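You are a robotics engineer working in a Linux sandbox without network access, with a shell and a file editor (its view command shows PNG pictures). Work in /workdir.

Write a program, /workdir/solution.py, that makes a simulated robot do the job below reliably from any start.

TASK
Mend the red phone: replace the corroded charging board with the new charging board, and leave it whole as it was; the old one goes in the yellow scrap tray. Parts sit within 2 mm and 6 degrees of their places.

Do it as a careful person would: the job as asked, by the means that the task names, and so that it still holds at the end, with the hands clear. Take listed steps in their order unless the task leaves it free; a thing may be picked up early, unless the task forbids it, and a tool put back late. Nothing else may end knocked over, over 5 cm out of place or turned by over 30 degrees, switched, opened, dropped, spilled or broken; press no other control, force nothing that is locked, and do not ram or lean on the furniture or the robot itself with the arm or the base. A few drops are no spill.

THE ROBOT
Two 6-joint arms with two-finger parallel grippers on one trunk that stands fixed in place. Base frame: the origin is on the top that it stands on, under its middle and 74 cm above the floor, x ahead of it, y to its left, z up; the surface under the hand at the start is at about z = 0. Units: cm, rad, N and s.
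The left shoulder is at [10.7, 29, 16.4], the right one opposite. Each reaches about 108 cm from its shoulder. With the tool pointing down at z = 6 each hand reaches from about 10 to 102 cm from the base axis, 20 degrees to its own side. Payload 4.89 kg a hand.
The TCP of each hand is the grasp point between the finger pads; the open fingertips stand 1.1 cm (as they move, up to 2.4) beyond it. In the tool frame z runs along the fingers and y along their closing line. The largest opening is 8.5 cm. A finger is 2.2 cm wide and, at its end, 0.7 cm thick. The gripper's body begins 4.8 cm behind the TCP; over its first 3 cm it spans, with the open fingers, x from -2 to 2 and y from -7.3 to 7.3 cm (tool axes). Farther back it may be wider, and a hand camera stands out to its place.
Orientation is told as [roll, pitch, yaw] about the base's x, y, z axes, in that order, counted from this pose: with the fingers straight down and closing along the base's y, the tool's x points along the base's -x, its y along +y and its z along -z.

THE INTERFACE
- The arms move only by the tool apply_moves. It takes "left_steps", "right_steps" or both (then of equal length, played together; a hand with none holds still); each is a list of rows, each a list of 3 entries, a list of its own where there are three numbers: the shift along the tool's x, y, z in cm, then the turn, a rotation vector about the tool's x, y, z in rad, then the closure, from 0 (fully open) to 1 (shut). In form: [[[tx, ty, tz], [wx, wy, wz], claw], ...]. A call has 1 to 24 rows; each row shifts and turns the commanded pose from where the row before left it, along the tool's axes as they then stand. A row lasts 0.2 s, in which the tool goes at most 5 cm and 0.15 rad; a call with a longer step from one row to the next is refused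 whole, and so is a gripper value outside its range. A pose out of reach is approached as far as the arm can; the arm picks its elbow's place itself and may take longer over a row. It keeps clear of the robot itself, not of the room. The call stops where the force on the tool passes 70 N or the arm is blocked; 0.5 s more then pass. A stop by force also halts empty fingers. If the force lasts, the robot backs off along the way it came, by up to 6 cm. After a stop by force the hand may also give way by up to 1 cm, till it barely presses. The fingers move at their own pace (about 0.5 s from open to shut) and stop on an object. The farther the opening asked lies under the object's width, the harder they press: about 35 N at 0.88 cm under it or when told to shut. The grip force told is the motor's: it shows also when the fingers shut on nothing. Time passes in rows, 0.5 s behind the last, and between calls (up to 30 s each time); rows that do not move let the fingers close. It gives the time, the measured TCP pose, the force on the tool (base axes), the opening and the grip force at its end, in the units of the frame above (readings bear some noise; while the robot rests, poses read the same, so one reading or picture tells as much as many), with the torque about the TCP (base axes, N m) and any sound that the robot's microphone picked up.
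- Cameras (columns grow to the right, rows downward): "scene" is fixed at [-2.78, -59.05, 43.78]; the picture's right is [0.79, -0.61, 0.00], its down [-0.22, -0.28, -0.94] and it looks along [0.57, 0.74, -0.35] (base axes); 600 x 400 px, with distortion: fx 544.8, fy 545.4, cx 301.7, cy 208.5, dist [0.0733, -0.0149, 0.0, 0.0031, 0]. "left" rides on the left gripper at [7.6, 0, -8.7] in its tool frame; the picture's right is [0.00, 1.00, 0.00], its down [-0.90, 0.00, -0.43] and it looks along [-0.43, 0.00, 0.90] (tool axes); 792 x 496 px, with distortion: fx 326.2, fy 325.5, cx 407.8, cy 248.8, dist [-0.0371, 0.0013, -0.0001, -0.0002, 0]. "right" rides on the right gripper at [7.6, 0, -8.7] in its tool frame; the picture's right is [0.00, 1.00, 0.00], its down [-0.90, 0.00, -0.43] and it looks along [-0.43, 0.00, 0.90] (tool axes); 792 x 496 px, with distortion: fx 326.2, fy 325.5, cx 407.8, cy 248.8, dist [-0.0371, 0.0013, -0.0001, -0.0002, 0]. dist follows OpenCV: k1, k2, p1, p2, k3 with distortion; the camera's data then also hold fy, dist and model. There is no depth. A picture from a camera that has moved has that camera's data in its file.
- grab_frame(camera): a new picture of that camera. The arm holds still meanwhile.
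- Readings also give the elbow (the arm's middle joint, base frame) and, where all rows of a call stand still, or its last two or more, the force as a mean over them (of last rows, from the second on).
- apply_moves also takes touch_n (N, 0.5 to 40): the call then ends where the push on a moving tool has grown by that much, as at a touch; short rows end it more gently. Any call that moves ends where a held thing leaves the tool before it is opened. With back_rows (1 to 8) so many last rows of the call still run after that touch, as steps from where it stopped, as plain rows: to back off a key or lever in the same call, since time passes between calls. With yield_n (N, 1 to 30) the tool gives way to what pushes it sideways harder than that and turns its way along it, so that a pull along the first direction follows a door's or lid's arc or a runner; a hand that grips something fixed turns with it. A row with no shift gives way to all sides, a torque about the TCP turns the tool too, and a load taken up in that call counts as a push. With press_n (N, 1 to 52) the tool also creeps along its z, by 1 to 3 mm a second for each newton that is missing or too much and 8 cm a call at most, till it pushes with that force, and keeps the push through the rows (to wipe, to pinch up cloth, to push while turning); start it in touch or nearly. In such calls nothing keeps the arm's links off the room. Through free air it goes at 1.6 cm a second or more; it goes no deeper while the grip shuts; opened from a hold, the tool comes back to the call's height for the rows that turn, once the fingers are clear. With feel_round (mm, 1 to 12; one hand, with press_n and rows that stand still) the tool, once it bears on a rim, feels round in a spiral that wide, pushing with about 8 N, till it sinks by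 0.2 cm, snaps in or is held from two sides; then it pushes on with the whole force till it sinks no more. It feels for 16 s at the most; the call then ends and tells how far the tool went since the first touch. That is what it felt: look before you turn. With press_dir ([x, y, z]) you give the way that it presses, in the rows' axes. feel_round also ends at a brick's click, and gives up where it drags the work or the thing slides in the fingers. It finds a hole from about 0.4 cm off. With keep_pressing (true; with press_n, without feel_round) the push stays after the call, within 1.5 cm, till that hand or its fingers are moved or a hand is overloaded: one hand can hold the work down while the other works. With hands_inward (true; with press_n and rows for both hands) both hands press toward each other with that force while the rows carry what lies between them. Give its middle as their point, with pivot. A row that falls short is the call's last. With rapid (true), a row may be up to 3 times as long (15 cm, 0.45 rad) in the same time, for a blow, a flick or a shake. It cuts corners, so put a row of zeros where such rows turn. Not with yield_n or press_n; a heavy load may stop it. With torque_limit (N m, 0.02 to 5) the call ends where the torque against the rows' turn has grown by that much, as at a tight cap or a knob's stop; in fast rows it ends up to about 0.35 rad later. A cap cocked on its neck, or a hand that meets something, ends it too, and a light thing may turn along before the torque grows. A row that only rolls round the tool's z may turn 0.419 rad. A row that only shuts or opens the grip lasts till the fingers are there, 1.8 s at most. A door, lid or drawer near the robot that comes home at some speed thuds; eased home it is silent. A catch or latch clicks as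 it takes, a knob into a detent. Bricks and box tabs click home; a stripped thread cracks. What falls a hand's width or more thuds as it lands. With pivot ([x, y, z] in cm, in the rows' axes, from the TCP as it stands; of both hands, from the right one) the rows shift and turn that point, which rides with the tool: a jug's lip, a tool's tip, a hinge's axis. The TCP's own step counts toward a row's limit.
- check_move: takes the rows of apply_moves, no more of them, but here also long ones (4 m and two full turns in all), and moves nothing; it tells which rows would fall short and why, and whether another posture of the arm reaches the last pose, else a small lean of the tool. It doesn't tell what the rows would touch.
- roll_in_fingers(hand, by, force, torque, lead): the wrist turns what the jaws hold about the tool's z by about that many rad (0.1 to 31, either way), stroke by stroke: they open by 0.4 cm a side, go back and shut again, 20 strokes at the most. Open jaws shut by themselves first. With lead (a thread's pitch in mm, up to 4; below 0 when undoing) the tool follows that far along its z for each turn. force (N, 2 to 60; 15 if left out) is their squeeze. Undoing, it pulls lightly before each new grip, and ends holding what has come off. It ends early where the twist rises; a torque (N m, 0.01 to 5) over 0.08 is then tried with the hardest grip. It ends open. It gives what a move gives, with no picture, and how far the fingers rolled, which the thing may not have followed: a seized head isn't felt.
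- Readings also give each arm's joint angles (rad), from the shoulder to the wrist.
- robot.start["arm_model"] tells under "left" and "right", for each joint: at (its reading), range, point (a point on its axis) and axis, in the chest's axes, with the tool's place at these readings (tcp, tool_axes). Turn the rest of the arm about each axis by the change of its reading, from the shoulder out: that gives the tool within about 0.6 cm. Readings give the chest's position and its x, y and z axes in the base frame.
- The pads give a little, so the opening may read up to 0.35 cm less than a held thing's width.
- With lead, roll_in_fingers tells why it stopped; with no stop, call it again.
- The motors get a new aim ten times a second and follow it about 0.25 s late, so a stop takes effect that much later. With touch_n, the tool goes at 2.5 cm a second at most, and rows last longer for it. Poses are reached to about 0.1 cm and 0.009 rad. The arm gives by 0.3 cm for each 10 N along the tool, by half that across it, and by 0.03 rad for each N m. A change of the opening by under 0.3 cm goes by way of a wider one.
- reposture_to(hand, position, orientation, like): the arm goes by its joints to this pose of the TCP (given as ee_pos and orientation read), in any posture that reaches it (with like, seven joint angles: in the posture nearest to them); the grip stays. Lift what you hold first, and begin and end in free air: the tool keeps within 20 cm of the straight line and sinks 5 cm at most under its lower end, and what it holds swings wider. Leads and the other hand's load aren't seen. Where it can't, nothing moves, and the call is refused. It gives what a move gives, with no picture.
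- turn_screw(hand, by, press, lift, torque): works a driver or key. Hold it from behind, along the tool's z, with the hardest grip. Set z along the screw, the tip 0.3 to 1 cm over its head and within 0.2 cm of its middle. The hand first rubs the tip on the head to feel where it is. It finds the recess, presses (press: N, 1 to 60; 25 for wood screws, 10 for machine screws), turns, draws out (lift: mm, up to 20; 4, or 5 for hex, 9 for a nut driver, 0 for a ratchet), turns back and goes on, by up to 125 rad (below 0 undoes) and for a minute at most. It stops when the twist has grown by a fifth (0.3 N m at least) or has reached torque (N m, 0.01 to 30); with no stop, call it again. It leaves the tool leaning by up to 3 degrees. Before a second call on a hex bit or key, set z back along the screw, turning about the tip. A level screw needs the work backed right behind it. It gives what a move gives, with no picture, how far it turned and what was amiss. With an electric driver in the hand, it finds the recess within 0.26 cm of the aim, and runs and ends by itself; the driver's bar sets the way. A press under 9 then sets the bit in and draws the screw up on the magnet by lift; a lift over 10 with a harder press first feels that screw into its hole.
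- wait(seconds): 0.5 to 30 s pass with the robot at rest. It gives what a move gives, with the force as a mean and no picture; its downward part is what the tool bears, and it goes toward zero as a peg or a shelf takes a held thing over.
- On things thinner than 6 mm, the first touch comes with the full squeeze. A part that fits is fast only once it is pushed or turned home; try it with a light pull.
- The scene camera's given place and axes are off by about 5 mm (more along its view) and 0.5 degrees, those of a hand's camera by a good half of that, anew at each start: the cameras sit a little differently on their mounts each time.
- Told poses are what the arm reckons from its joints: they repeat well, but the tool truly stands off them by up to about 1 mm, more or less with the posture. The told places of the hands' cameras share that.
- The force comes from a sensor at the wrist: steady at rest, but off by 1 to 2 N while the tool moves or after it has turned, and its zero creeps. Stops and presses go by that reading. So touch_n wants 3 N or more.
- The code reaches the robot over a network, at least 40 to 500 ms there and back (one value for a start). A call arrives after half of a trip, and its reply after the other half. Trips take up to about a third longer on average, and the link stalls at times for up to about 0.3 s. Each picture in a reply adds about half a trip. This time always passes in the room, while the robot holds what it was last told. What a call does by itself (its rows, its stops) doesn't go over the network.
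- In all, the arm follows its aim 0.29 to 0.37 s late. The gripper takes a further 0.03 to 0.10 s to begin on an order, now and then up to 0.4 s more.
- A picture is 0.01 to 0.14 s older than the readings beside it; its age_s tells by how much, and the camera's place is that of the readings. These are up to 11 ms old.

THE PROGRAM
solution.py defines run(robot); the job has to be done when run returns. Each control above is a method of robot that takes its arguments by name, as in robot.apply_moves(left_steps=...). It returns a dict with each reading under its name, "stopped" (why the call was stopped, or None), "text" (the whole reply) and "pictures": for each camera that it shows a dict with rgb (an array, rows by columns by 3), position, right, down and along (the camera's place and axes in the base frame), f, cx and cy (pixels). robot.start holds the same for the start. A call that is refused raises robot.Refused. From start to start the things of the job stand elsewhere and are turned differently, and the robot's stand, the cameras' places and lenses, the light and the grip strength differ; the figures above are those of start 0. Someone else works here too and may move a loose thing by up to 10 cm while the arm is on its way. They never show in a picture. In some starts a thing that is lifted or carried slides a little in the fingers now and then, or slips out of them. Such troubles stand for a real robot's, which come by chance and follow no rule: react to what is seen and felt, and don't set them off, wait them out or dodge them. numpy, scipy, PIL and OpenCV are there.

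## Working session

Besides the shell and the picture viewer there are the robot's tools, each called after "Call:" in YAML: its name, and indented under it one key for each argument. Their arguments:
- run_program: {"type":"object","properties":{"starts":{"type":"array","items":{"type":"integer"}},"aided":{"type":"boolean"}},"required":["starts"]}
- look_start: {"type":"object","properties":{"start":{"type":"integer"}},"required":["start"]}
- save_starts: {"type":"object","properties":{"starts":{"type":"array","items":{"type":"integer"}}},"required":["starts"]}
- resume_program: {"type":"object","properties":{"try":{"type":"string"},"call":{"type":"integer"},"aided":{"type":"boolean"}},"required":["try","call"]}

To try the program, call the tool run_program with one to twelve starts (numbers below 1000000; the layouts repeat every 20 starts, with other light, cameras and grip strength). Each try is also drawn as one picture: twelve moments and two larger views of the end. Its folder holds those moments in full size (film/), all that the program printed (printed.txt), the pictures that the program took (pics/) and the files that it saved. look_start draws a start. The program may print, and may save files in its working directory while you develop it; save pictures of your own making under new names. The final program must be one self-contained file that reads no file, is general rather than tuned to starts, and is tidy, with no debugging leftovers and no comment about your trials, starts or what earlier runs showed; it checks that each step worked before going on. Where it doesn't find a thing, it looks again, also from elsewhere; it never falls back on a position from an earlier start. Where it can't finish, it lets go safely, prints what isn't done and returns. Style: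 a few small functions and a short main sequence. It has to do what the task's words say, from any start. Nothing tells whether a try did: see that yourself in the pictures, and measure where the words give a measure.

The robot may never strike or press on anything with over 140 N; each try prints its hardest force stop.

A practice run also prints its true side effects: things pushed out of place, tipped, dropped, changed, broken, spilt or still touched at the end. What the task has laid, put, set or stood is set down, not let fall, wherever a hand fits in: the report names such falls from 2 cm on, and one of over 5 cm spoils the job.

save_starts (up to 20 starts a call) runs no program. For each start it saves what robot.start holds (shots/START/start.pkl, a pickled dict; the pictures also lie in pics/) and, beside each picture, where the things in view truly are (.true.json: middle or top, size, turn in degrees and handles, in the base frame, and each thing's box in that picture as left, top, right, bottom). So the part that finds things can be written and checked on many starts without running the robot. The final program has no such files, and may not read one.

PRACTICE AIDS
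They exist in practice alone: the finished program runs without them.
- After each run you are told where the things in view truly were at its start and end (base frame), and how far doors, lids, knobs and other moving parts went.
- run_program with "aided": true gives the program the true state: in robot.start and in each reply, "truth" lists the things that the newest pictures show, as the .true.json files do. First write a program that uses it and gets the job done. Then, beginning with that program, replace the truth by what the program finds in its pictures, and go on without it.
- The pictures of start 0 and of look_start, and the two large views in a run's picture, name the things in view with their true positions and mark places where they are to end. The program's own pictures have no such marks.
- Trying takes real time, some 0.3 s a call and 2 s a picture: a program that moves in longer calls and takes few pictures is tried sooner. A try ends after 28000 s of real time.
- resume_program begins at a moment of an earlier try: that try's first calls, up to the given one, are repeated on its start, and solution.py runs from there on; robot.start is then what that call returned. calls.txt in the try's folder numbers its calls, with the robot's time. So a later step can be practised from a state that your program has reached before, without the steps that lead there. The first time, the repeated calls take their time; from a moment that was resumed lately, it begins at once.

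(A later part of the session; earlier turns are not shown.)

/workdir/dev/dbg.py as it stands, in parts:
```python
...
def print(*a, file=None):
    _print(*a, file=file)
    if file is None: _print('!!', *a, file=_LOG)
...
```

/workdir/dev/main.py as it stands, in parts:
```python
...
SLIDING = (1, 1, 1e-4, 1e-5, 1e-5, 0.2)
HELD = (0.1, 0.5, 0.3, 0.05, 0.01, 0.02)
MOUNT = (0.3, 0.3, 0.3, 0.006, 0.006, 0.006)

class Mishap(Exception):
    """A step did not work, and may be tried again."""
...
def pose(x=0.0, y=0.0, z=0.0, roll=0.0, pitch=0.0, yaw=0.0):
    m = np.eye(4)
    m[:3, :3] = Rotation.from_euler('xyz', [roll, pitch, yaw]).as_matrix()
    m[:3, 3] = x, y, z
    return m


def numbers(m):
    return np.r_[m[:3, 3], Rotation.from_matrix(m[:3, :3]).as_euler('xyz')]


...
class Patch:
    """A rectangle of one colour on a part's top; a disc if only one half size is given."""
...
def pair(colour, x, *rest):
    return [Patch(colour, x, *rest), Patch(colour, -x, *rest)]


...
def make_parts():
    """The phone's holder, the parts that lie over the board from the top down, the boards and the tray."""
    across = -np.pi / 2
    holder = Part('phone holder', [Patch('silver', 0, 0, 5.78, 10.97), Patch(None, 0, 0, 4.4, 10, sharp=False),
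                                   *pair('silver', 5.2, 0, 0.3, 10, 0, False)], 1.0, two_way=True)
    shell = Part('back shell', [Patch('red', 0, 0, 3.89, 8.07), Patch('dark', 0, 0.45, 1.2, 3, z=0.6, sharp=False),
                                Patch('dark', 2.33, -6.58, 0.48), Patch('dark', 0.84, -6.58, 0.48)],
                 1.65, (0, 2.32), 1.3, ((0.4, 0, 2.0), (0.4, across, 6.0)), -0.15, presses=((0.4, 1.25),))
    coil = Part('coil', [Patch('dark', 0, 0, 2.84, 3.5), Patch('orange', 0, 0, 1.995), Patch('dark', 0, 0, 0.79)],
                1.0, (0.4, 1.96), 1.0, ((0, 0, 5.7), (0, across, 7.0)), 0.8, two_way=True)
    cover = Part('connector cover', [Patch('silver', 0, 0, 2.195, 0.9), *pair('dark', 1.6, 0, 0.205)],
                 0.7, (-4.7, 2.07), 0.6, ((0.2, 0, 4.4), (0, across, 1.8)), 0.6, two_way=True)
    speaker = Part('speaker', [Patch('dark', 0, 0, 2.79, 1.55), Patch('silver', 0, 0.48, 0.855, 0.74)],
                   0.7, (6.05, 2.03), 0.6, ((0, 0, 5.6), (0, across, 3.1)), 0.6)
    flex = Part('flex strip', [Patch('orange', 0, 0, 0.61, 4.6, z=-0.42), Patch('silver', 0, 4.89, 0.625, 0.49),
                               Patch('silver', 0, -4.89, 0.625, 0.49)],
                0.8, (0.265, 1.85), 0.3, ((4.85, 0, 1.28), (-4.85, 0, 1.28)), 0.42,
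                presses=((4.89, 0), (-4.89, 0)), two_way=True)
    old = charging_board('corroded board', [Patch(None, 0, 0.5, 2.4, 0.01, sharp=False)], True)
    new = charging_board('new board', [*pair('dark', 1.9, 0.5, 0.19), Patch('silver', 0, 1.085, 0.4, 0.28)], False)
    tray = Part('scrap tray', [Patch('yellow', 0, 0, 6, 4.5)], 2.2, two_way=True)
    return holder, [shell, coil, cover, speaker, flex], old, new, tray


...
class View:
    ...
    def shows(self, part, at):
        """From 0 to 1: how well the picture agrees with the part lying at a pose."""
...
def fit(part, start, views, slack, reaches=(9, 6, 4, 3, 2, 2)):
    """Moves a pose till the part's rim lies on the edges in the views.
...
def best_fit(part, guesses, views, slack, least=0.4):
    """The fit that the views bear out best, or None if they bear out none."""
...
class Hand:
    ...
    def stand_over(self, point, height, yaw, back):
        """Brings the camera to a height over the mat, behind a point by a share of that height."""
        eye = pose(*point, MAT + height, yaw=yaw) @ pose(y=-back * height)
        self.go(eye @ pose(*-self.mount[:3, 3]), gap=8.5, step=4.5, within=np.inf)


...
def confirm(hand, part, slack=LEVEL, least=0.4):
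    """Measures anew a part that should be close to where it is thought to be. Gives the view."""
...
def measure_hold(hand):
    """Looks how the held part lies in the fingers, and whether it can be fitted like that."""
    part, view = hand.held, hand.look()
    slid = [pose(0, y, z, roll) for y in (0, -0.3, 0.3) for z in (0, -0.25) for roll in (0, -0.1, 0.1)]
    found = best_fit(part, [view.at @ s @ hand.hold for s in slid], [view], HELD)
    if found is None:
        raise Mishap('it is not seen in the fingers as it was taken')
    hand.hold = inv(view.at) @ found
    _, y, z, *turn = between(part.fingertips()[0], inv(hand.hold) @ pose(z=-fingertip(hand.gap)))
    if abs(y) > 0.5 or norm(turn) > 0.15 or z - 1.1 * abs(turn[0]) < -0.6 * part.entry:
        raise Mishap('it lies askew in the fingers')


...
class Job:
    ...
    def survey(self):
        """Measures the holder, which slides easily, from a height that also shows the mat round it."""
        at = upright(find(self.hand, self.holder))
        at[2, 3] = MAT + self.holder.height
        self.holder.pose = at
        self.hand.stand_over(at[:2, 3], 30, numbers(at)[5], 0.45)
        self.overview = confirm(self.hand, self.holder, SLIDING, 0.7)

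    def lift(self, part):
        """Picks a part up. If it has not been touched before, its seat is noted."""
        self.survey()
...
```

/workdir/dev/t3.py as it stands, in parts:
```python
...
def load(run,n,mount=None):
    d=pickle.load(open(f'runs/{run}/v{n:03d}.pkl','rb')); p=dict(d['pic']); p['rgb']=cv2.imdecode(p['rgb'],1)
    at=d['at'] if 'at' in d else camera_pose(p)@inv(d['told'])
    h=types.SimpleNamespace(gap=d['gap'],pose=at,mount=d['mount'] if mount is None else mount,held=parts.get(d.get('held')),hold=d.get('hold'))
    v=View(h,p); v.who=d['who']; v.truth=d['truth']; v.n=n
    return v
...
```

View /workdir/dev/o.png

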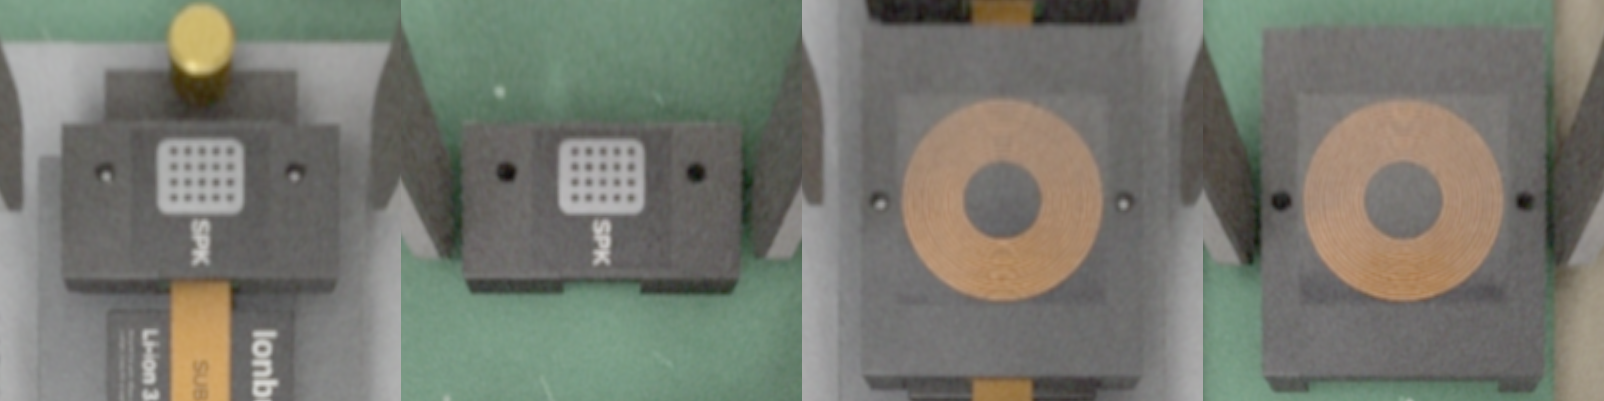

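```bash
cd /workdir; python3 - <<'EOF'
s=open('dev/main.py').read()
def rep(a,b):
    global s
    assert s.count(a)==1,(a,s.count(a)); s=s.replace(a,b)
rep("""Patch('silver', 0, 0.48, 0.855, 0.74)],
""","""Patch('silver', 0, 0.48, 0.855, 0.74),
                               *pair('dark', 1.9, 0.55, 0.19)],
""")
rep("""HELD = (0.1, 0.5, 0.3, 0.05, 0.01, 0.02)
""","""FIRM = (0.05, 0.03, 0.03, 0.004, 0.004, 0.01)
SLID = (0.1, 0.5, 0.3, 0.05, 0.01, 0.02)
""")
rep("""    slid = [pose(0, y, z, roll) for y in (0, -0.3, 0.3) for z in (0, -0.25) for roll in (0, -0.1, 0.1)]
    found = best_fit(part, [view.at @ s @ hand.hold for s in slid], [view], HELD)
    if found is None:
        raise Mishap('it is not seen in the fingers as it was taken')
    hand.hold = inv(view.at) @ found
""","""    firm = fit(part, view.at @ hand.hold, [view], FIRM, (3, 2, 2))[0]
    slides = [pose(0, y, z, roll) for y in (0, -0.3, 0.3) for z in (0, -0.25) for roll in (0, -0.1, 0.1)]
    merit = view.shows(part, firm)
    slid = best_fit(part, [view.at @ s @ hand.hold for s in slides], [view], SLID, max(merit + 0.08, 0.4))
    if slid is None and merit < 0.4:
        raise Mishap('it is not seen in the fingers as it was taken')
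    hand.hold = inv(view.at) @ (firm if slid is None else slid)
""")
rep('''        """Measures the holder, which slides easily, from a height that also shows the mat round it."""
''','''        """Measures the holder, which slides easily: from a height that shows the mat round it, then closely."""
''')
rep('''        self.hand.stand_over(at[:2, 3], 30, numbers(at)[5], 0.45)
        self.overview = confirm(self.hand, self.holder, SLIDING, 0.7)
''','''        self.hand.stand_over(at[:2, 3], 30, numbers(at)[5], 0.45)
        self.overview = confirm(self.hand, self.holder, SLIDING, 0.7)
        self.hand.stand_over(at[:2, 3], 18, numbers(at)[5], 0.52)
        confirm(self.hand, self.holder, SLIDING, 0.6)
''')
open('dev/main.py','w').write(s)
EOF
cat > dev/t10.py <<'EOF'
import sys; sys.path.insert(0,'dev')
from t3 import *
run=sys.argv[1]
for f in sorted(glob.glob(f'runs/{run}/f*.pkl')):
    d=pickle.load(open(f,'rb'))
    if d['part']!=sys.argv[2]: continue
    vs=[load(run,n) for n in d['views']]; p=parts[d['part']]
    at=best_fit(p,d['guesses'],vs,d['slack'])
    print(d['views'],d['who'][-25:],*(numbers(x) if x is not None else None for x in (d['at'],at)),at is not None and round(vs[-1].shows(p,at),2))
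EOF
python3 dev/t10.py 020_start1 speaker; cat dev/main.py dev/dbg.py > solution.py
```

```text
[27] take_out/pick/confirm [33.796 14.602  3.803  0.    -0.    -0.   ] [33.796 14.601  3.812  0.001  0.    -0.001] 0.81
[28] take_out/pick/confirm [33.813 14.581  3.824  0.001  0.     0.001] [33.811 14.576  3.835  0.001  0.     0.001] 0.66
[29] out/park/set_down/confirm [31.082 24.208  1.357 -0.     0.     0.001] [31.084 24.203  1.37  -0.     0.     0.001] 0.75
[50] put_in/pick/confirm [31.084 24.219  1.367 -0.001  0.     0.003] [31.082 24.213  1.384 -0.001  0.     0.002] 0.72
[51] put_in/pick/confirm [31.066 24.183  1.439  0.    -0.     0.005] [31.066 24.185  1.437  0.    -0.     0.004] 0.74
[52] n/lower_into/measure_hold [33.866 14.604  4.882  0.03   0.001  0.001] [33.871 14.519  5.011  0.009  0.001  0.004] 0.7
[53] n/lower_into/measure_hold [33.85  14.422  5.202 -0.03  -0.004  0.005] [33.851 14.419  5.217 -0.021 -0.004  0.005] 0.66
[54] n/lower_into/measure_hold [33.832 14.432  5.049  0.027  0.002  0.004] [33.833 14.395  5.108  0.025  0.002  0.004] 0.7
[55] put_in/check_seat/confirm [33.786 14.587  3.78   0.009 -0.001  0.008] [33.785 14.585  3.788  0.01  -0.001  0.009] 0.83
```

Call:
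run_program:
  starts: [0,8]
  aided: true

```text
start 0: the program ran to its end; ended at 502 s after 383 calls; force stops 0; side effects: none; picture: runs/021_start0/film.png
truly, at the start (base frame, cm): new charging board middle [27.8, -9.5, 1.7], turned -90.0 degrees; red back shell middle [38.8, 13.5, 3.9], turned -90.0 degrees; fix scrap top [42.2, -5.8, 1.2], turned 80.0 degrees; phone repair leaflet middle [64.2, 11.9, 13.3], turned -90.0 degrees; yellow scrap tray middle [42.2, -5.8, 1.9], turned 80.0 degrees; clamped phone middle [38.8, 13.5, 2.3], turned -90.0 degrees
truly, at the end (base frame, cm): red back shell middle [38.8, 13.5, 3.9], turned -90.0 degrees; corroded charging board middle [42.3, -5.7, 1.4], turned 171.0 degrees; fix scrap top [42.2, -5.8, 1.2], turned 80.0 degrees; yellow scrap tray middle [42.2, -5.8, 1.9], turned 80.0 degrees; clamped phone middle [38.8, 13.5, 2.3], turned -90.0 degrees; green repair board middle [36.8, 13.5, 0.8], turned -90.0 degrees; phone repair leaflet middle [64.2, 11.9, 13.3], turned -90.0 degrees
END t 502.1

start 8: the program ran to its end; ended at 586 s after 445 calls; force stops 0; side effects: none; picture: runs/021_start8/film.png
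truly, at the start (base frame, cm): new charging board middle [22.8, -4.5, 1.7], turned -90.0 degrees; red back shell middle [33.8, 18.5, 3.9], turned -90.0 degrees; fix scrap top [24.1, -12.8, 1.2], turned -9.0 degrees; phone repair leaflet middle [59.6, 17.6, 13.3], turned -89.0 degrees; clamped phone middle [33.8, 18.5, 2.3], turned -90.0 degrees; yellow scrap tray middle [24.1, -12.8, 1.9], turned -9.0 degrees; green repair board middle [31.8, 18.5, 0.8], turned -90.0 degrees
truly, at the end (base frame, cm): red back shell middle [33.8, 18.5, 3.9], turned -90.0 degrees; corroded charging board middle [24.1, -12.7, 1.4], turned -99.0 degrees; fix scrap top [24.1, -12.8, 1.2], turned -9.0 degrees; yellow scrap tray middle [24.1, -12.8, 1.9], turned -9.0 degrees; clamped phone middle [33.8, 18.5, 2.3], turned -90.0 degrees; green repair board middle [31.8, 18.5, 0.8], turned -90.0 degrees
coil: the coil is not where it was expected
coil: the fingers came down on something
coil: it lies askew in the fingers
END t 585.5
```

```bash
cd /workdir; sed -n '/== take_out coil/,/== take_out conn/p;/== put_in coil/,/== put_in back/p' runs/021_start8/log.txt | cut -c1-230; grep -E "FEEL|holder" runs/021_start0/log.txt | cut -c1-150 | tail -42
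```

```text
== take_out coil t=87.0
  #67 91.0 take_out/survey/go n=8 [33.46, 12.7, 22.49] [0.001, -0.005, 1.578] F [0.0, 0.0, -0.6] gap 8.52 0.1  
 FIT v19 phone holder take_out/survey/confirm [33.685 18.535  1.78   0.     0.     0.002] [0.94] hand [  0.278   5.742 -20.741  -0.002] TRUE [33.8, 18.5, 2.3] -90.0 0 0.2s
  #70 94.0 take_out/survey/go n=3 [33.48, 16.92, 10.55] [0.002, 0.0, 1.578] F [0.0, 0.3, -0.6] gap 8.52 0.1  
 FIT v20 phone holder take_out/survey/confirm [33.729 18.513  1.78   0.    -0.     0.002] [0.85] hand [ 0.238  1.604 -8.713 -0.002] TRUE [33.8, 18.5, 2.3] -90.0 0 0.3s
  #73 96.8 take_out/pick/go n=2 [33.73, 18.96, 6.72] [0.002, -0.002, 1.572] F [0.0, 0.2, -0.3] gap 6.4 0.2  
 FIT v21 coil take_out/pick/confirm [33.744 18.926  3.748  0.001 -0.     0.   ] [0.73] hand [ 0.01  -0.02  -2.982 -0.001] TRUE [33.8, 18.9, 3.3] -90.0 0 0.1s
  #76 99.3 take_out/pick/settle/go n=1 [33.76, 18.93, 5.89] [0.002, -0.002, 1.572] F [0.3, 0.3, -0.5] gap 6.4 0.0  
  #77 102.6 take_out/pick/feel_down n=12 [33.74, 18.97, 4.55] [0.002, -0.002, 1.572] F [-0.7, -0.1, 0.9] gap 6.44 0.4  
   FEEL from [0.016 0.006 1.14  0.001 0.002 0.001] to [-0.004  0.045 -0.2  ]
  #78 103.6 take_out/pick n=1 [33.77, 18.95, 4.94] [0.002, -0.002, 1.572] F [-0.2, 0.3, 0.1] gap 6.44 0.1  
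 FIT v22 coil take_out/pick/confirm [33.762 18.926  3.741  0.001  0.    -0.001] [0.71] hand [ 0.004 -0.026 -1.189 -0.001] TRUE [33.8, 18.9, 3.3] -90.0 0 0.4s
  #81 106.8 take_out/pick/grip/fingers n=3 [33.76, 18.95, 4.94] [0.002, -0.002, 1.572] F [-0.1, 0.1, 0.1] gap 5.68 26.9  
  #82 108.5 take_out/pick/rise/go n=4 [33.74, 18.97, 6.59] [0.002, -0.002, 1.572] F [-0.2, 0.2, -0.7] gap 5.68 26.4 pop 
  #83 110.1 take_out/park/carry/go n=4 [44.42, 18.86, 6.56] [0.002, -0.002, 1.572] F [-0.3, -0.1, -0.5] gap 5.68 26.6  
  #84 112.3 take_out/park/set_down n=7 [44.38, 18.93, 3.38] [0.002, -0.002, 1.572] F [0.3, 0.0, 0.5] gap 5.68 26.7  
  #85 114.5 take_out/park/set_down n=13 [44.38, 18.92, 2.92] [0.002, -0.002, 1.572] F [0.2, 0.1, 0.4] gap 5.68 26.3  stopped in row 8 (right hand): TOUCH
  #86 115.8 take_out/park/set_down/release/fingers n=1 [44.38, 18.92, 2.91] [0.002, -0.002, 1.572] F [0.1, 0.3, 0.2] gap 6.44 0.0  
  #87 117.4 take_out/park/set_down/release/rise/go n=4 [44.39, 18.95, 7.72] [0.002, -0.002, 1.572] F [-0.2, 0.2, -0.3] gap 6.44 0.0  
 FIT v23 coil take_out/park/set_down/confirm [44.383 18.892  1.728 -0.001 -0.    -0.   ] [0.71] hand [ 0.005 -0.06  -5.982 -0.003] TRUE [44.4, 18.9, 1.3] -90.0 0 0.1s
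PLACE coil [ 0.033  0.413  1.961  0.     0.    -0.003]
== take_out connector cover t=117.4
== put_in coil t=405.0
  #307 408.2 put_in/survey/go n=4 [33.52, 12.74, 22.55] [-0.002, 0.0, 1.571] F [-0.1, -0.1, -0.7] gap 8.52 0.1  
 FIT v69 phone holder put_in/survey/confirm [33.762 18.516  1.78   0.     0.     0.001] [0.9] hand [  0.192   5.766 -20.75    0.   ] TRUE [33.8, 18.5, 2.3] -90.0 0 0.1s
  #310 411.1 put_in/survey/go n=3 [33.49, 16.9, 10.57] [-0.002, 0.002, 1.571] F [0.3, -0.5, -0.3] gap 8.52 0.1  
 FIT v70 phone holder put_in/survey/confirm [33.737 18.536  1.78   0.     0.     0.002] [0.83] hand [ 0.25   1.636 -8.771  0.   ] TRUE [33.8, 18.5, 2.3] -90.0 0 0.1s
  #313 414.3 put_in/pick/go n=4 [44.39, 18.89, 6.56] [0.002, 0.002, 1.572] F [0.0, -0.1, -0.1] gap 6.44 0.0  
 FIT v71 coil put_in/pick/confirm NONE TRUE [43.4, 21.7, 1.3] -87.0 0 0.1s
!! coil: the coil is not where it was expected
  #316 416.8 rise/go n=1 [44.41, 18.89, 7.76] [-0.002, 0.0, 1.571] F [-0.2, -0.3, -0.2] gap 6.44 0.0  
  #317 418.7 put_in/survey/go n=5 [33.57, 12.76, 22.5] [-0.003, -0.002, 1.571] F [0.0, -0.1, -0.2] gap 8.52 0.0  
 FIT v72 phone holder put_in/survey/confirm [33.739 18.545  1.78   0.     0.     0.001] [0.9] hand [  0.118   5.765 -20.72    0.   ] TRUE [33.8, 18.5, 2.3] -90.0 0 0.1s
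  #320 421.6 put_in/survey/go n=3 [33.54, 16.94, 10.62] [-0.002, 0.002, 1.571] F [0.4, -0.2, 0.0] gap 8.52 0.0  
 FIT v73 phone holder put_in/survey/confirm [33.757 18.519  1.78   0.    -0.     0.001] [0.86] hand [ 0.219  1.579 -8.81   0.   ] TRUE [33.8, 18.5, 2.3] -90.0 0 0.1s
  #323 424.7 put_in/locate/sight/go n=4 [44.11, 16.78, 20.5] [0.0, 0.0, 1.573] F [-0.1, 0.1, -0.7] gap 8.52 0.0  
 FIT v74 coil put_in/locate/sight [43.36  21.716  1.783 -0.013  0.016  0.053] [0.73] hand [ -0.777   4.927 -18.725  -0.013] TRUE [43.4, 21.7, 1.3] -87.0 0 0.3s
  #326 428.7 put_in/locate/sight/go n=3 [43.11, 20.6, 12.21] [-0.002, 0.002, 1.571] F [0.0, -0.1, 0.4] gap 8.52 0.0  
  #329 431.3 put_in/locate/sight/go n=2 [43.12, 28.43, 12.25] [-0.002, 0.003, 1.571] F [-0.1, -0.2, -0.2] gap 8.52 0.0  
 FIT v76 coil put_in/locate/sight [43.392 21.739  1.717 -0.003 -0.002  0.047] [0.71, 0.75] hand [  0.239  -6.671 -10.504  -0.003] TRUE [43.4, 21.7, 1.3] -87.0 0 0.8s
  #332 435.0 put_in/pick/go n=3 [43.46, 21.74, 6.55] [0.0, -0.003, 1.616] F [0.2, 0.0, -0.3] gap 6.44 0.1  
 FIT v77 coil put_in/pick/confirm [43.412 21.74   1.748 -0.     0.     0.047] [0.71] hand [-0.038 -0.027 -4.782 -0.002] TRUE [43.4, 21.7, 1.3] -87.0 0 0.1s
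  #335 437.8 put_in/pick/settle/go n=2 [43.43, 21.75, 3.85] [0.0, -0.002, 1.616] F [0.3, -0.1, 0.2] gap 6.44 0.0  
  #336 439.6 put_in/pick/feel_down n=12 [43.46, 21.74, 3.64] [0.002, -0.002, 1.616] F [0.2, -0.3, 0.7] gap 6.44 0.3  stopped in row 6 (right hand): TOUCH
   FEEL from [ 0.018  0.008  1.1    0.002 -0.    -0.001] to [ 0.047 -0.003  0.89 ]
!! coil: the fingers came down on something
  #337 441.2 rise/go n=4 [43.43, 21.73, 7.7] [0.0, -0.002, 1.616] F [0.0, -0.2, -0.4] gap 6.44 0.0  
  #338 443.0 put_in/survey/go n=5 [33.45, 12.76, 22.49] [-0.004, -0.002, 1.574] F [-0.4, -0.1, -0.7] gap 8.52 0.1  
 FIT v78 phone holder put_in/survey/confirm [33.732 18.483  1.78   0.    -0.     0.002] [0.9] hand [  0.249   5.784 -20.759   0.002] TRUE [33.8, 18.5, 2.3] -90.0 0 0.1s
  #341 445.9 put_in/survey/go n=3 [33.53, 16.92, 10.57] [0.0, 0.004, 1.574] F [0.1, -0.8, -0.1] gap 8.52 0.1  
 FIT v79 phone holder put_in/survey/confirm [33.752 18.527  1.78   0.     0.     0.001] [0.86] hand [ 0.229  1.633 -8.767  0.002] TRUE [33.8, 18.5, 2.3] -90.0 0 0.1s
  #344 449.0 put_in/locate/sight/go n=4 [43.11, 19.63, 20.56] [0.0, 0.002, 1.576] F [-0.1, -0.5, 0.0] gap 8.52 0.0  
 FIT v80 coil put_in/locate/sight [43.389 21.699  1.754 -0.011  0.01   0.049] [0.7] hand [  0.252   2.095 -18.812  -0.009] TRUE [43.4, 21.7, 1.3] -87.0 0 0.5s
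  #347 453.2 put_in/locate/sight/go n=2 [43.04, 20.57, 12.28] [0.0, 0.004, 1.574] F [0.1, -0.3, -0.2] gap 8.52 0.1  
  #350 455.8 put_in/locate/sight/go n=2 [43.1, 28.46, 12.27] [-0.002, 0.004, 1.574] F [0.1, -0.4, -0.1] gap 8.52 0.1  
 FIT v82 coil put_in/locate/sight [43.395 21.741  1.71   0.    -0.006  0.045] [0.69, 0.75] hand [  0.243  -6.679 -10.544   0.002] TRUE [43.4, 21.7, 1.3] -87.0 0 1.0s
  #353 461.6 put_in/pick/go n=12 [43.37, 21.75, 6.19] [0.002, 0.0, 0.04] F [-1.9, -1.4, -2.3] gap 7.72 0.0  
 FIT v83 coil put_in/pick/confirm [43.433 21.702  1.737  0.    -0.001  0.045] [0.66] hand [ 0.03   0.052 -4.453  0.   ] TRUE [43.4, 21.7, 1.3] -87.0 0 0.1s
  #356 464.3 put_in/pick/settle/go n=2 [43.48, 21.71, 3.47] [0.0, 0.0, 0.042] F [-1.7, -1.1, -1.8] gap 7.72 0.0  
  #357 467.5 put_in/pick/feel_down n=12 [43.45, 21.73, 2.15] [0.0, 0.0, 0.042] F [0.2, 0.0, -0.3] gap 7.72 0.0  
   FEEL from [-0.006  0.049  1.125 -0.001 -0.    -0.003] to [-0.027  0.019 -0.195]
  #358 468.6 put_in/pick n=1 [43.47, 21.73, 2.58] [0.0, 0.0, 0.042] F [0.1, -0.1, -0.7] gap 7.72 0.1  
 FIT v84 coil put_in/pick/confirm [43.419 21.688  1.752 -0.    -0.003  0.045] [0.67] hand [ 0.031 -0.042 -0.838 -0.   ] TRUE [43.4, 21.7, 1.3] -87.0 0 0.1s
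  #361 471.7 put_in/pick/grip/fingers n=3 [43.46, 21.73, 2.62] [0.002, 0.0, 0.042] F [0.1, -0.4, 0.1] gap 7.0 24.7  
  #362 474.2 put_in/pick/rise/go n=8 [43.43, 21.73, 6.31] [0.002, 0.0, 0.042] F [-0.2, -0.2, -1.1] gap 7.0 24.8  
  #363 475.8 put_in/carry/go n=4 [33.8, 19.0, 6.27] [-0.004, 0.0, -0.007] F [0.2, 0.0, -0.7] gap 7.0 24.8  
 FIT v85 coil put_in/lower_into/measure_hold NONE TRUE [33.8, 19.0, 4.9] -90.0 0 0.5s
!! coil: it lies askew in the fingers
  #366 479.5 park/carry/go n=5 [44.48, 13.21, 6.31] [0.003, -0.005, 0.0] F [0.4, 0.0, -0.6] gap 7.0 25.1  
  #367 481.8 park/set_down n=7 [44.48, 13.22, 3.16] [0.002, -0.002, 0.0] F [-0.2, -0.2, 0.1] gap 7.0 25.3  
  #368 484.0 park/set_down n=13 [44.49, 13.26, 2.61] [0.004, -0.002, 0.0] F [0.0, 0.2, 0.7] gap 7.0 25.1  stopped in row 8 (right hand): TOUCH
  #369 485.7 park/set_down/release/fingers n=1 [44.48, 13.26, 2.61] [0.004, -0.002, 0.0] F [-0.1, 0.3, 0.0] gap 7.76 0.0  
  #370 487.3 park/set_down/release/rise/go n=4 [44.47, 13.21, 7.25] [0.004, -0.002, 0.0] F [-0.2, 0.4, -0.9] gap 7.76 0.1  
 FIT v86 coil park/set_down/confirm [44.459 13.241  1.742  0.     0.001  0.002] [0.71] hand [-0.009 -0.022 -5.558 -0.004] TRUE [44.5, 13.2, 1.3] -90.0 0 0.1s
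  #373 492.3 put_in/survey/go n=13 [33.44, 12.74, 22.49] [-0.005, 0.001, 1.574] F [1.8, 1.5, 1.7] gap 8.52 0.1  
 FIT v87 phone holder put_in/survey/confirm [33.726 18.525  1.78   0.     0.     0.002] [0.92] hand [  0.201   5.805 -20.695   0.001] TRUE [33.8, 18.5, 2.3] -90.0 0 0.1s
  #376 495.3 put_in/survey/go n=3 [33.47, 16.86, 10.5] [-0.005, 0.003, 1.574] F [1.5, 1.4, 2.0] gap 8.52 0.1  
 FIT v88 phone holder put_in/survey/confirm [33.733 18.541  1.78   0.     0.     0.002] [0.86] hand [ 0.215  1.689 -8.699  0.001] TRUE [33.8, 18.5, 2.3] -90.0 0 0.1s
  #379 498.5 put_in/pick/go n=4 [44.46, 13.18, 6.49] [0.0, 0.001, 1.574] F [1.3, 1.6, 2.3] gap 6.44 0.1  
 FIT v89 coil put_in/pick/confirm [44.424 13.273  1.731 -0.     0.     0.001] [0.74] hand [-0.035  0.108 -4.738  0.001] TRUE [44.5, 13.2, 1.3] -90.0 0 0.1s
  #382 501.2 put_in/pick/settle/go n=2 [44.36, 13.18, 3.79] [-0.002, 0.003, 1.574] F [1.6, 1.0, 2.0] gap 6.44 0.1  
  #383 502.2 put_in/pick/settle/go n=1 [44.39, 13.28, 3.8] [-0.002, 0.003, 1.574] F [1.3, 0.9, 1.7] gap 6.44 0.1  
  #384 505.4 put_in/pick/feel_down n=12 [44.45, 13.29, 2.54] [-0.002, 0.001, 1.574] F [0.6, 0.3, 1.2] gap 6.44 0.8  
   FEEL from [-0.035  0.006  1.067 -0.003 -0.002  0.002] to [ 0.025  0.017 -0.193]
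  #385 506.5 put_in/pick n=1 [44.41, 13.28, 2.84] [-0.002, 0.001, 1.574] F [0.3, 0.4, -0.3] gap 6.44 0.1  
 FIT v90 coil put_in/pick/confirm [44.417 13.256  1.738 -0.001  0.     0.002] [0.74] hand [ 0.005 -0.023 -1.112  0.   ] TRUE [44.5, 13.2, 1.3] -90.0 0 0.1s
  #388 509.4 put_in/pick/grip/fingers n=3 [44.41, 13.28, 2.85] [-0.002, 0.001, 1.574] F [0.5, 0.4, 0.0] gap 5.68 26.4  
  #389 511.8 put_in/pick/rise/go n=8 [44.43, 13.3, 6.43] [-0.002, 0.001, 1.574] F [0.0, 0.3, -0.2] gap 5.68 26.7  
  #390 513.7 put_in/carry/go n=5 [33.7, 19.02, 6.47] [-0.002, 0.003, 1.574] F [0.7, -0.1, -0.3] gap 5.68 26.4  
 FIT v91 coil put_in/lower_into/measure_hold NONE TRUE [33.8, 18.9, 4.9] -90.0 0 0.3s
  #393 516.4 put_in/lower_into/settle/go n=1 [33.71, 19.01, 6.06] [-0.002, 0.003, 1.574] F [0.1, 0.5, 0.5] gap 5.68 26.9  
  #394 520.0 put_in/lower_into/feel_down n=16 [33.75, 18.95, 4.85] [-0.002, 0.001, 1.574] F [-0.1, -0.2, 0.3] gap 5.68 27.1 snap stopped in row 15 (right hand): TOUCH
   FEEL from [-0.044  0.032  1.205 -0.002  0.     0.004] to [-0.007 -0.026 -0.005]
  #395 521.2 put_in/release/fingers n=1 [33.75, 18.95, 4.85] [-0.002, 0.001, 1.574] F [0.2, -0.2, -0.1] gap 6.44 0.1  
  #396 522.7 put_in/release/rise/go n=3 [33.76, 18.95, 7.75] [-0.002, 0.001, 1.574] F [0.6, -0.5, -0.9] gap 6.44 0.0  
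  #397 524.4 put_in/check_seat/go n=1 [33.78, 18.96, 7.83] [-0.002, 0.001, 1.566] F [0.2, -0.2, -0.9] gap 8.52 0.0  
 FIT v92 coil put_in/check_seat/confirm [33.785 18.919  3.751  0.006  0.004  0.005] [0.69] hand [-0.004 -0.027 -4.079  0.007] TRUE [33.8, 18.9, 3.3] -90.0 0 0.1s
== put_in back shell t=524.4
 FIT v19 phone holder take_out/survey/confirm [38.773 13.503  1.78   0.     0.    -0.001] [0.92] hand [  0.021   5.883 -20.77    0.   ] TRUE [38.8, 13
 FIT v20 phone holder take_out/survey/confirm [38.821 13.47   1.78   0.     0.    -0.   ] [0.82] hand [ 0.075  1.81  -8.72   0.   ] TRUE [38.8, 13.5, 
   FEEL from [ 0.04  -0.002  1.062 -0.001 -0.    -0.003] to [ 0.031 -0.034 -0.198]
 FIT v24 phone holder take_out/survey/confirm [38.786 13.489  1.78   0.    -0.    -0.001] [0.9] hand [  0.067   5.931 -20.606   0.004] TRUE [38.8, 13.
 FIT v25 phone holder take_out/survey/confirm [38.832 13.476  1.78   0.    -0.    -0.001] [0.83] hand [ 0.108  1.733 -8.656  0.002] TRUE [38.8, 13.5, 
   FEEL from [ 0.033 -0.007  0.955 -0.005  0.007  0.001] to [ 0.003 -0.047 -0.095]
 FIT v29 phone holder take_out/survey/confirm [38.768 13.477  1.78   0.    -0.    -0.001] [0.89] hand [ -0.031   5.859 -20.637   0.004] TRUE [38.8, 13
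 FIT v30 phone holder take_out/survey/confirm [38.828 13.468  1.78   0.    -0.    -0.002] [0.84] hand [ 0.055  1.744 -8.715  0.003] TRUE [38.8, 13.5, 
   FEEL from [-0.044  0.03   0.981 -0.004  0.005 -0.001] to [-0.054  0.029 -0.179]
 FIT v34 phone holder take_out/survey/confirm [38.81  13.481  1.78   0.    -0.    -0.002] [0.85] hand [ -0.023   5.848 -20.569  -0.005] TRUE [38.8, 13
 FIT v35 phone holder take_out/survey/confirm [38.816 13.49   1.78   0.     0.    -0.   ] [0.82] hand [-0.009  1.696 -8.669 -0.005] TRUE [38.8, 13.5, 
   FEEL from [ 0.031 -0.064  0.707  0.004  0.002 -0.   ] to [ 0.011 -0.044 -0.033]
 FIT v39 phone holder scrap/survey/confirm [38.769 13.541  1.78   0.    -0.    -0.001] [0.9] hand [ -0.044   5.962 -20.644   0.001] TRUE [38.8, 13.5, 
 FIT v40 phone holder scrap/survey/confirm [38.804 13.481  1.78   0.    -0.    -0.   ] [0.85] hand [-0.005  1.758 -8.617  0.002] TRUE [38.8, 13.5, 2.3
   FEEL from [-0.054 -0.037  0.658 -0.002 -0.003  0.001] to [-0.004 -0.037 -0.072]
 FIT v45 phone holder put_in/survey/confirm [38.747 13.537  1.78   0.    -0.     0.   ] [0.91] hand [  0.058   5.986 -20.68   -0.   ] TRUE [38.8, 13.5
 FIT v46 phone holder put_in/survey/confirm [38.787 13.483  1.78   0.     0.    -0.   ] [0.81] hand [ 0.034  1.773 -8.67  -0.   ] TRUE [38.8, 13.5, 2.
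   FEEL from [ 0.019  0.013  0.715 -0.003 -0.003  0.009] to [ 0.05   0.012 -0.025]
   FEEL from [-0.024  0.023  1.334  0.003  0.     0.006] to [0.059 0.022 0.004]
   FEEL from [-0.06  -0.08   0.471  0.004  0.003 -0.002] to [-0.02  -0.04  -0.049]
 FIT v51 phone holder put_in/survey/confirm [38.763 13.506  1.78   0.    -0.     0.001] [0.89] hand [  0.166   5.929 -20.59    0.005] TRUE [38.8, 13.5
 FIT v52 phone holder put_in/survey/confirm [38.807 13.486  1.78   0.    -0.     0.   ] [0.82] hand [ 0.108  1.739 -8.631  0.005] TRUE [38.8, 13.5, 2.
   FEEL from [ 0.009 -0.043  0.677 -0.003 -0.    -0.001] to [ 0.009 -0.024 -0.183]
   FEEL from [-0.058  0.011  0.603  0.001 -0.002 -0.002] to [-0.008  0.033 -0.026]
   FEEL from [ 0.002 -0.019  0.646  0.002  0.005  0.006] to [-0.028 -0.009 -0.084]
   FEEL from [-0.015 -0.049  0.556 -0.005 -0.002 -0.001] to [ 0.035 -0.019 -0.084]
 FIT v57 phone holder put_in/survey/confirm [38.774 13.513  1.78   0.    -0.     0.   ] [0.86] hand [  0.115   5.862 -20.602  -0.002] TRUE [38.8, 13.5
 FIT v58 phone holder put_in/survey/confirm [38.824 13.476  1.78   0.    -0.    -0.   ] [0.8] hand [ 0.149  1.719 -8.613 -0.002] TRUE [38.8, 13.5, 2.3
   FEEL from [-0.036 -0.023  0.885  0.     0.001 -0.005] to [-0.046  0.008 -0.045]
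   FEEL from [-0.057  0.013  0.932 -0.     0.001  0.   ] to [0.033 0.021 0.002]
 FIT v63 phone holder put_in/survey/confirm [38.78  13.539  1.78   0.     0.     0.001] [0.89] hand [  0.039   5.938 -20.662  -0.002] TRUE [38.8, 13.5
 FIT v64 phone holder put_in/survey/confirm [38.803 13.47   1.78   0.    -0.     0.   ] [0.8] hand [ 0.1    1.723 -8.643 -0.002] TRUE [38.8, 13.5, 2.3
   FEEL from [-0.031  0.037  0.847  0.002  0.     0.   ] to [0.039 0.027 0.267]
   FEEL from [ 0.017  0.053  0.932  0.001  0.002 -0.004] to [-0.014 -0.027  0.022]
 FIT v69 phone holder put_in/survey/confirm [38.758 13.554  1.78   0.    -0.     0.001] [0.9] hand [  0.01    5.976 -20.632   0.003] TRUE [38.8, 13.5,
 FIT v70 phone holder put_in/survey/confirm [38.806 13.479  1.78   0.    -0.     0.001] [0.81] hand [ 0.069  1.724 -8.643  0.004] TRUE [38.8, 13.5, 2.
   FEEL from [-0.01  -0.067  1.156 -0.003  0.003  0.001] to [ 0.009 -0.056 -0.214]
   FEEL from [ 0.049 -0.039  1.286 -0.006  0.002 -0.002] to [-0.008 -0.001 -0.044]
 FIT v75 phone holder put_in/survey/confirm [38.753 13.45   1.78   0.    -0.     0.002] [0.87] hand [ -0.056   5.861 -20.7    -0.   ] TRUE [38.8, 13.5
 FIT v76 phone holder put_in/survey/confirm [38.797 13.475  1.78   0.    -0.     0.001] [0.85] hand [ 0.043  1.765 -8.7   -0.   ] TRUE [38.8, 13.5, 2.
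   FEEL from [-0.048 -0.056  0.342 -0.002  0.007  0.002] to [-0.069 -0.037 -0.138]
   FEEL from [ 0.04  -0.052  1.649  0.002  0.003  0.004] to [-0.007 -0.036  0.008]
```

```bash
cd /workdir; sed -n '/== take_out conn/,/== take_out speak/p;/== put_in conn/,/== put_in coil/p' runs/021_start0/log.txt | cut -c1-230
```

```text
== take_out connector cover t=116.2
  #90 119.7 take_out/survey/go n=5 [38.76, 7.62, 22.43] [0.004, 0.0, 1.567] F [0.7, 0.5, -1.2] gap 8.53 0.0  
 FIT v24 phone holder take_out/survey/confirm [38.786 13.489  1.78   0.    -0.    -0.001] [0.9] hand [  0.067   5.931 -20.606   0.004] TRUE [38.8, 13.5, 2.3] -90.0 0 0.1s
  #93 122.6 take_out/survey/go n=3 [38.76, 11.76, 10.4] [0.007, 0.005, 1.567] F [0.2, -0.7, -1.5] gap 8.53 0.1  
 FIT v25 phone holder take_out/survey/confirm [38.832 13.476  1.78   0.    -0.    -0.001] [0.83] hand [ 0.108  1.733 -8.656  0.002] TRUE [38.8, 13.5, 2.3] -90.0 0 0.1s
  #96 125.3 take_out/pick/go n=2 [38.8, 8.98, 7.14] [0.007, 0.002, 1.567] F [-0.3, 0.1, -1.2] gap 5.13 0.0  
 FIT v26 connector cover take_out/pick/confirm [38.826  8.748  3.855  0.001 -0.    -0.005] [0.91] hand [ 0.064 -0.245 -3.295  0.003] TRUE [38.8, 8.8, 3.6] -90.0 0 0.1s
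  #99 127.9 take_out/pick/settle/go n=1 [38.86, 8.94, 6.3] [0.007, 0.004, 1.567] F [0.3, -0.1, -1.1] gap 5.13 0.0  
  #100 130.9 take_out/pick/feel_down n=11 [38.83, 8.9, 5.25] [0.004, 0.002, 1.567] F [-1.1, -0.6, 2.6] gap 5.13 0.0  
   FEEL from [ 0.033 -0.007  0.955 -0.005  0.007  0.001] to [ 0.003 -0.047 -0.095]
  #101 131.9 take_out/pick n=1 [38.83, 8.92, 5.53] [0.005, 0.002, 1.567] F [0.0, -0.4, 0.5] gap 5.13 0.1  
 FIT v27 connector cover take_out/pick/confirm [38.86   8.791  3.824  0.001  0.    -0.002] [0.9] hand [ 0.039 -0.126 -1.696  0.003] TRUE [38.8, 8.8, 3.6] -90.0 0 0.2s
  #104 134.9 take_out/pick/grip/fingers n=3 [38.85, 8.92, 5.54] [0.005, 0.002, 1.567] F [-0.5, -0.6, 0.9] gap 4.41 33.0  
  #105 136.3 take_out/pick/rise/go n=3 [38.88, 8.95, 6.84] [0.005, 0.002, 1.567] F [0.4, -0.3, 0.3] gap 4.41 33.4 pop 
  #106 137.9 take_out/park/carry/go n=4 [48.46, 8.22, 6.83] [0.005, 0.002, 1.567] F [-1.0, 0.1, -0.2] gap 4.41 33.0  
  #107 140.1 take_out/park/set_down n=7 [48.42, 8.23, 3.67] [0.005, 0.002, 1.567] F [0.6, -0.6, 0.6] gap 4.41 33.4  
  #108 142.4 take_out/park/set_down n=13 [48.43, 8.22, 3.09] [0.005, 0.004, 1.567] F [-0.4, 0.0, 1.1] gap 4.41 32.3  stopped in row 8 (right hand): TOUCH
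  #109 143.6 take_out/park/set_down/release/fingers n=1 [48.47, 8.22, 3.1] [0.005, 0.004, 1.567] F [2.8, 0.9, 0.1] gap 5.13 0.0  
  #110 145.4 take_out/park/set_down/release/rise/go n=5 [48.43, 8.28, 7.98] [0.005, 0.002, 1.567] F [0.3, 0.6, 0.1] gap 5.13 0.1  
 FIT v28 connector cover take_out/park/set_down/confirm [48.402  8.087  1.392  0.    -0.    -0.003] [0.67] hand [ 0.005 -0.157 -6.569  0.004] TRUE [48.4, 8.1, 1.1] -90.0 0 0.1s
PLACE connector cover [ 0.033 -4.685  2.044  0.     0.    -0.001]
== take_out speaker t=145.4
== put_in connector cover t=372.2
  #282 375.5 put_in/survey/go n=5 [38.71, 7.54, 22.46] [0.0, -0.005, 1.569] F [0.7, -0.2, -0.8] gap 8.53 0.0  
 FIT v63 phone holder put_in/survey/confirm [38.78  13.539  1.78   0.     0.     0.001] [0.89] hand [  0.039   5.938 -20.662  -0.002] TRUE [38.8, 13.5, 2.3] -90.0 0 0.1s
  #285 378.5 put_in/survey/go n=3 [38.7, 11.74, 10.38] [0.001, 0.002, 1.569] F [0.4, 0.1, -0.8] gap 8.53 0.0  
 FIT v64 phone holder put_in/survey/confirm [38.803 13.47   1.78   0.    -0.     0.   ] [0.8] hand [ 0.1    1.723 -8.643 -0.002] TRUE [38.8, 13.5, 2.3] -90.0 0 0.1s
  #288 381.6 put_in/pick/go n=4 [48.35, 8.22, 6.75] [0.004, -0.002, 1.569] F [0.1, 0.8, -1.5] gap 5.13 0.1  
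 FIT v65 connector cover put_in/pick/confirm [48.421  8.103  1.373  0.    -0.    -0.002] [0.68] hand [ 0.081 -0.137 -5.396 -0.002] TRUE [48.4, 8.1, 1.1] -90.0 0 0.1s
  #291 384.6 put_in/pick/settle/go n=3 [48.34, 8.25, 3.71] [0.002, -0.002, 1.569] F [0.3, -0.2, -0.8] gap 5.13 0.1  
  #292 385.6 put_in/pick/settle/go n=1 [48.39, 8.34, 3.71] [0.0, -0.002, 1.569] F [1.1, 0.2, -0.4] gap 5.13 0.0  
  #293 388.0 put_in/pick/feel_down n=11 [48.46, 8.33, 3.13] [0.0, -0.002, 1.569] F [0.8, -0.1, -0.3] gap 5.13 0.0  stopped in row 9 (right hand): TOUCH
   FEEL from [-0.031  0.037  0.847  0.002  0.     0.   ] to [0.039 0.027 0.267]
  #294 389.0 put_in/pick n=1 [48.37, 8.26, 3.36] [0.0, -0.002, 1.569] F [0.3, 0.0, -1.2] gap 5.13 0.1  
 FIT v66 connector cover put_in/pick/confirm [48.411  8.096  1.413  0.001 -0.    -0.003] [0.68] hand [ 0.032 -0.178 -1.927 -0.001] TRUE [48.4, 8.1, 1.1] -90.0 0 0.1s
  #297 392.3 put_in/pick/grip/fingers n=3 [48.38, 8.27, 3.35] [0.0, -0.002, 1.569] F [0.0, 0.3, -1.4] gap 4.41 33.4  
  #298 394.7 put_in/pick/rise/go n=8 [48.37, 8.26, 7.03] [0.0, -0.002, 1.569] F [-0.9, 0.1, -1.5] gap 4.41 33.5  
  #299 396.3 put_in/carry/go n=4 [38.77, 8.94, 7.14] [0.0, -0.002, 1.569] F [0.3, 0.3, -0.2] gap 4.41 34.0  
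 FIT v67 connector cover put_in/lower_into/measure_hold NONE TRUE [38.7, 8.8, 4.9] -90.0 0 0.3s
  #302 399.1 put_in/lower_into/settle/go n=1 [38.85, 9.01, 6.69] [0.002, -0.002, 1.569] F [-0.5, -0.6, 0.4] gap 4.41 33.5  
  #303 402.2 put_in/lower_into/feel_down n=12 [38.82, 8.93, 5.78] [-0.002, -0.002, 1.569] F [0.6, 0.2, 0.4] gap 4.41 33.7 snap stopped in row 12 (right hand): TOUCH
   FEEL from [ 0.017  0.053  0.932  0.001  0.002 -0.004] to [-0.014 -0.027  0.022]
  #304 403.4 put_in/release/fingers n=1 [38.83, 8.93, 5.78] [-0.002, -0.002, 1.569] F [0.7, 0.3, -0.4] gap 5.13 0.0  
  #305 404.6 put_in/release/rise/go n=2 [38.79, 8.9, 7.98] [-0.002, -0.002, 1.569] F [-0.1, 0.7, -0.9] gap 5.13 0.1  
  #306 406.2 put_in/check_seat/go n=1 [38.86, 8.99, 7.98] [-0.002, -0.002, 1.569] F [-0.1, 0.9, -1.7] gap 8.53 0.0  
 FIT v68 connector cover put_in/check_seat/confirm [38.84   8.761  3.867  0.007  0.    -0.002] [0.91] hand [-0.028 -0.237 -4.113  0.005] TRUE [38.8, 8.8, 3.6] -90.0 0 0.1s
== put_in coil t=406.2
```

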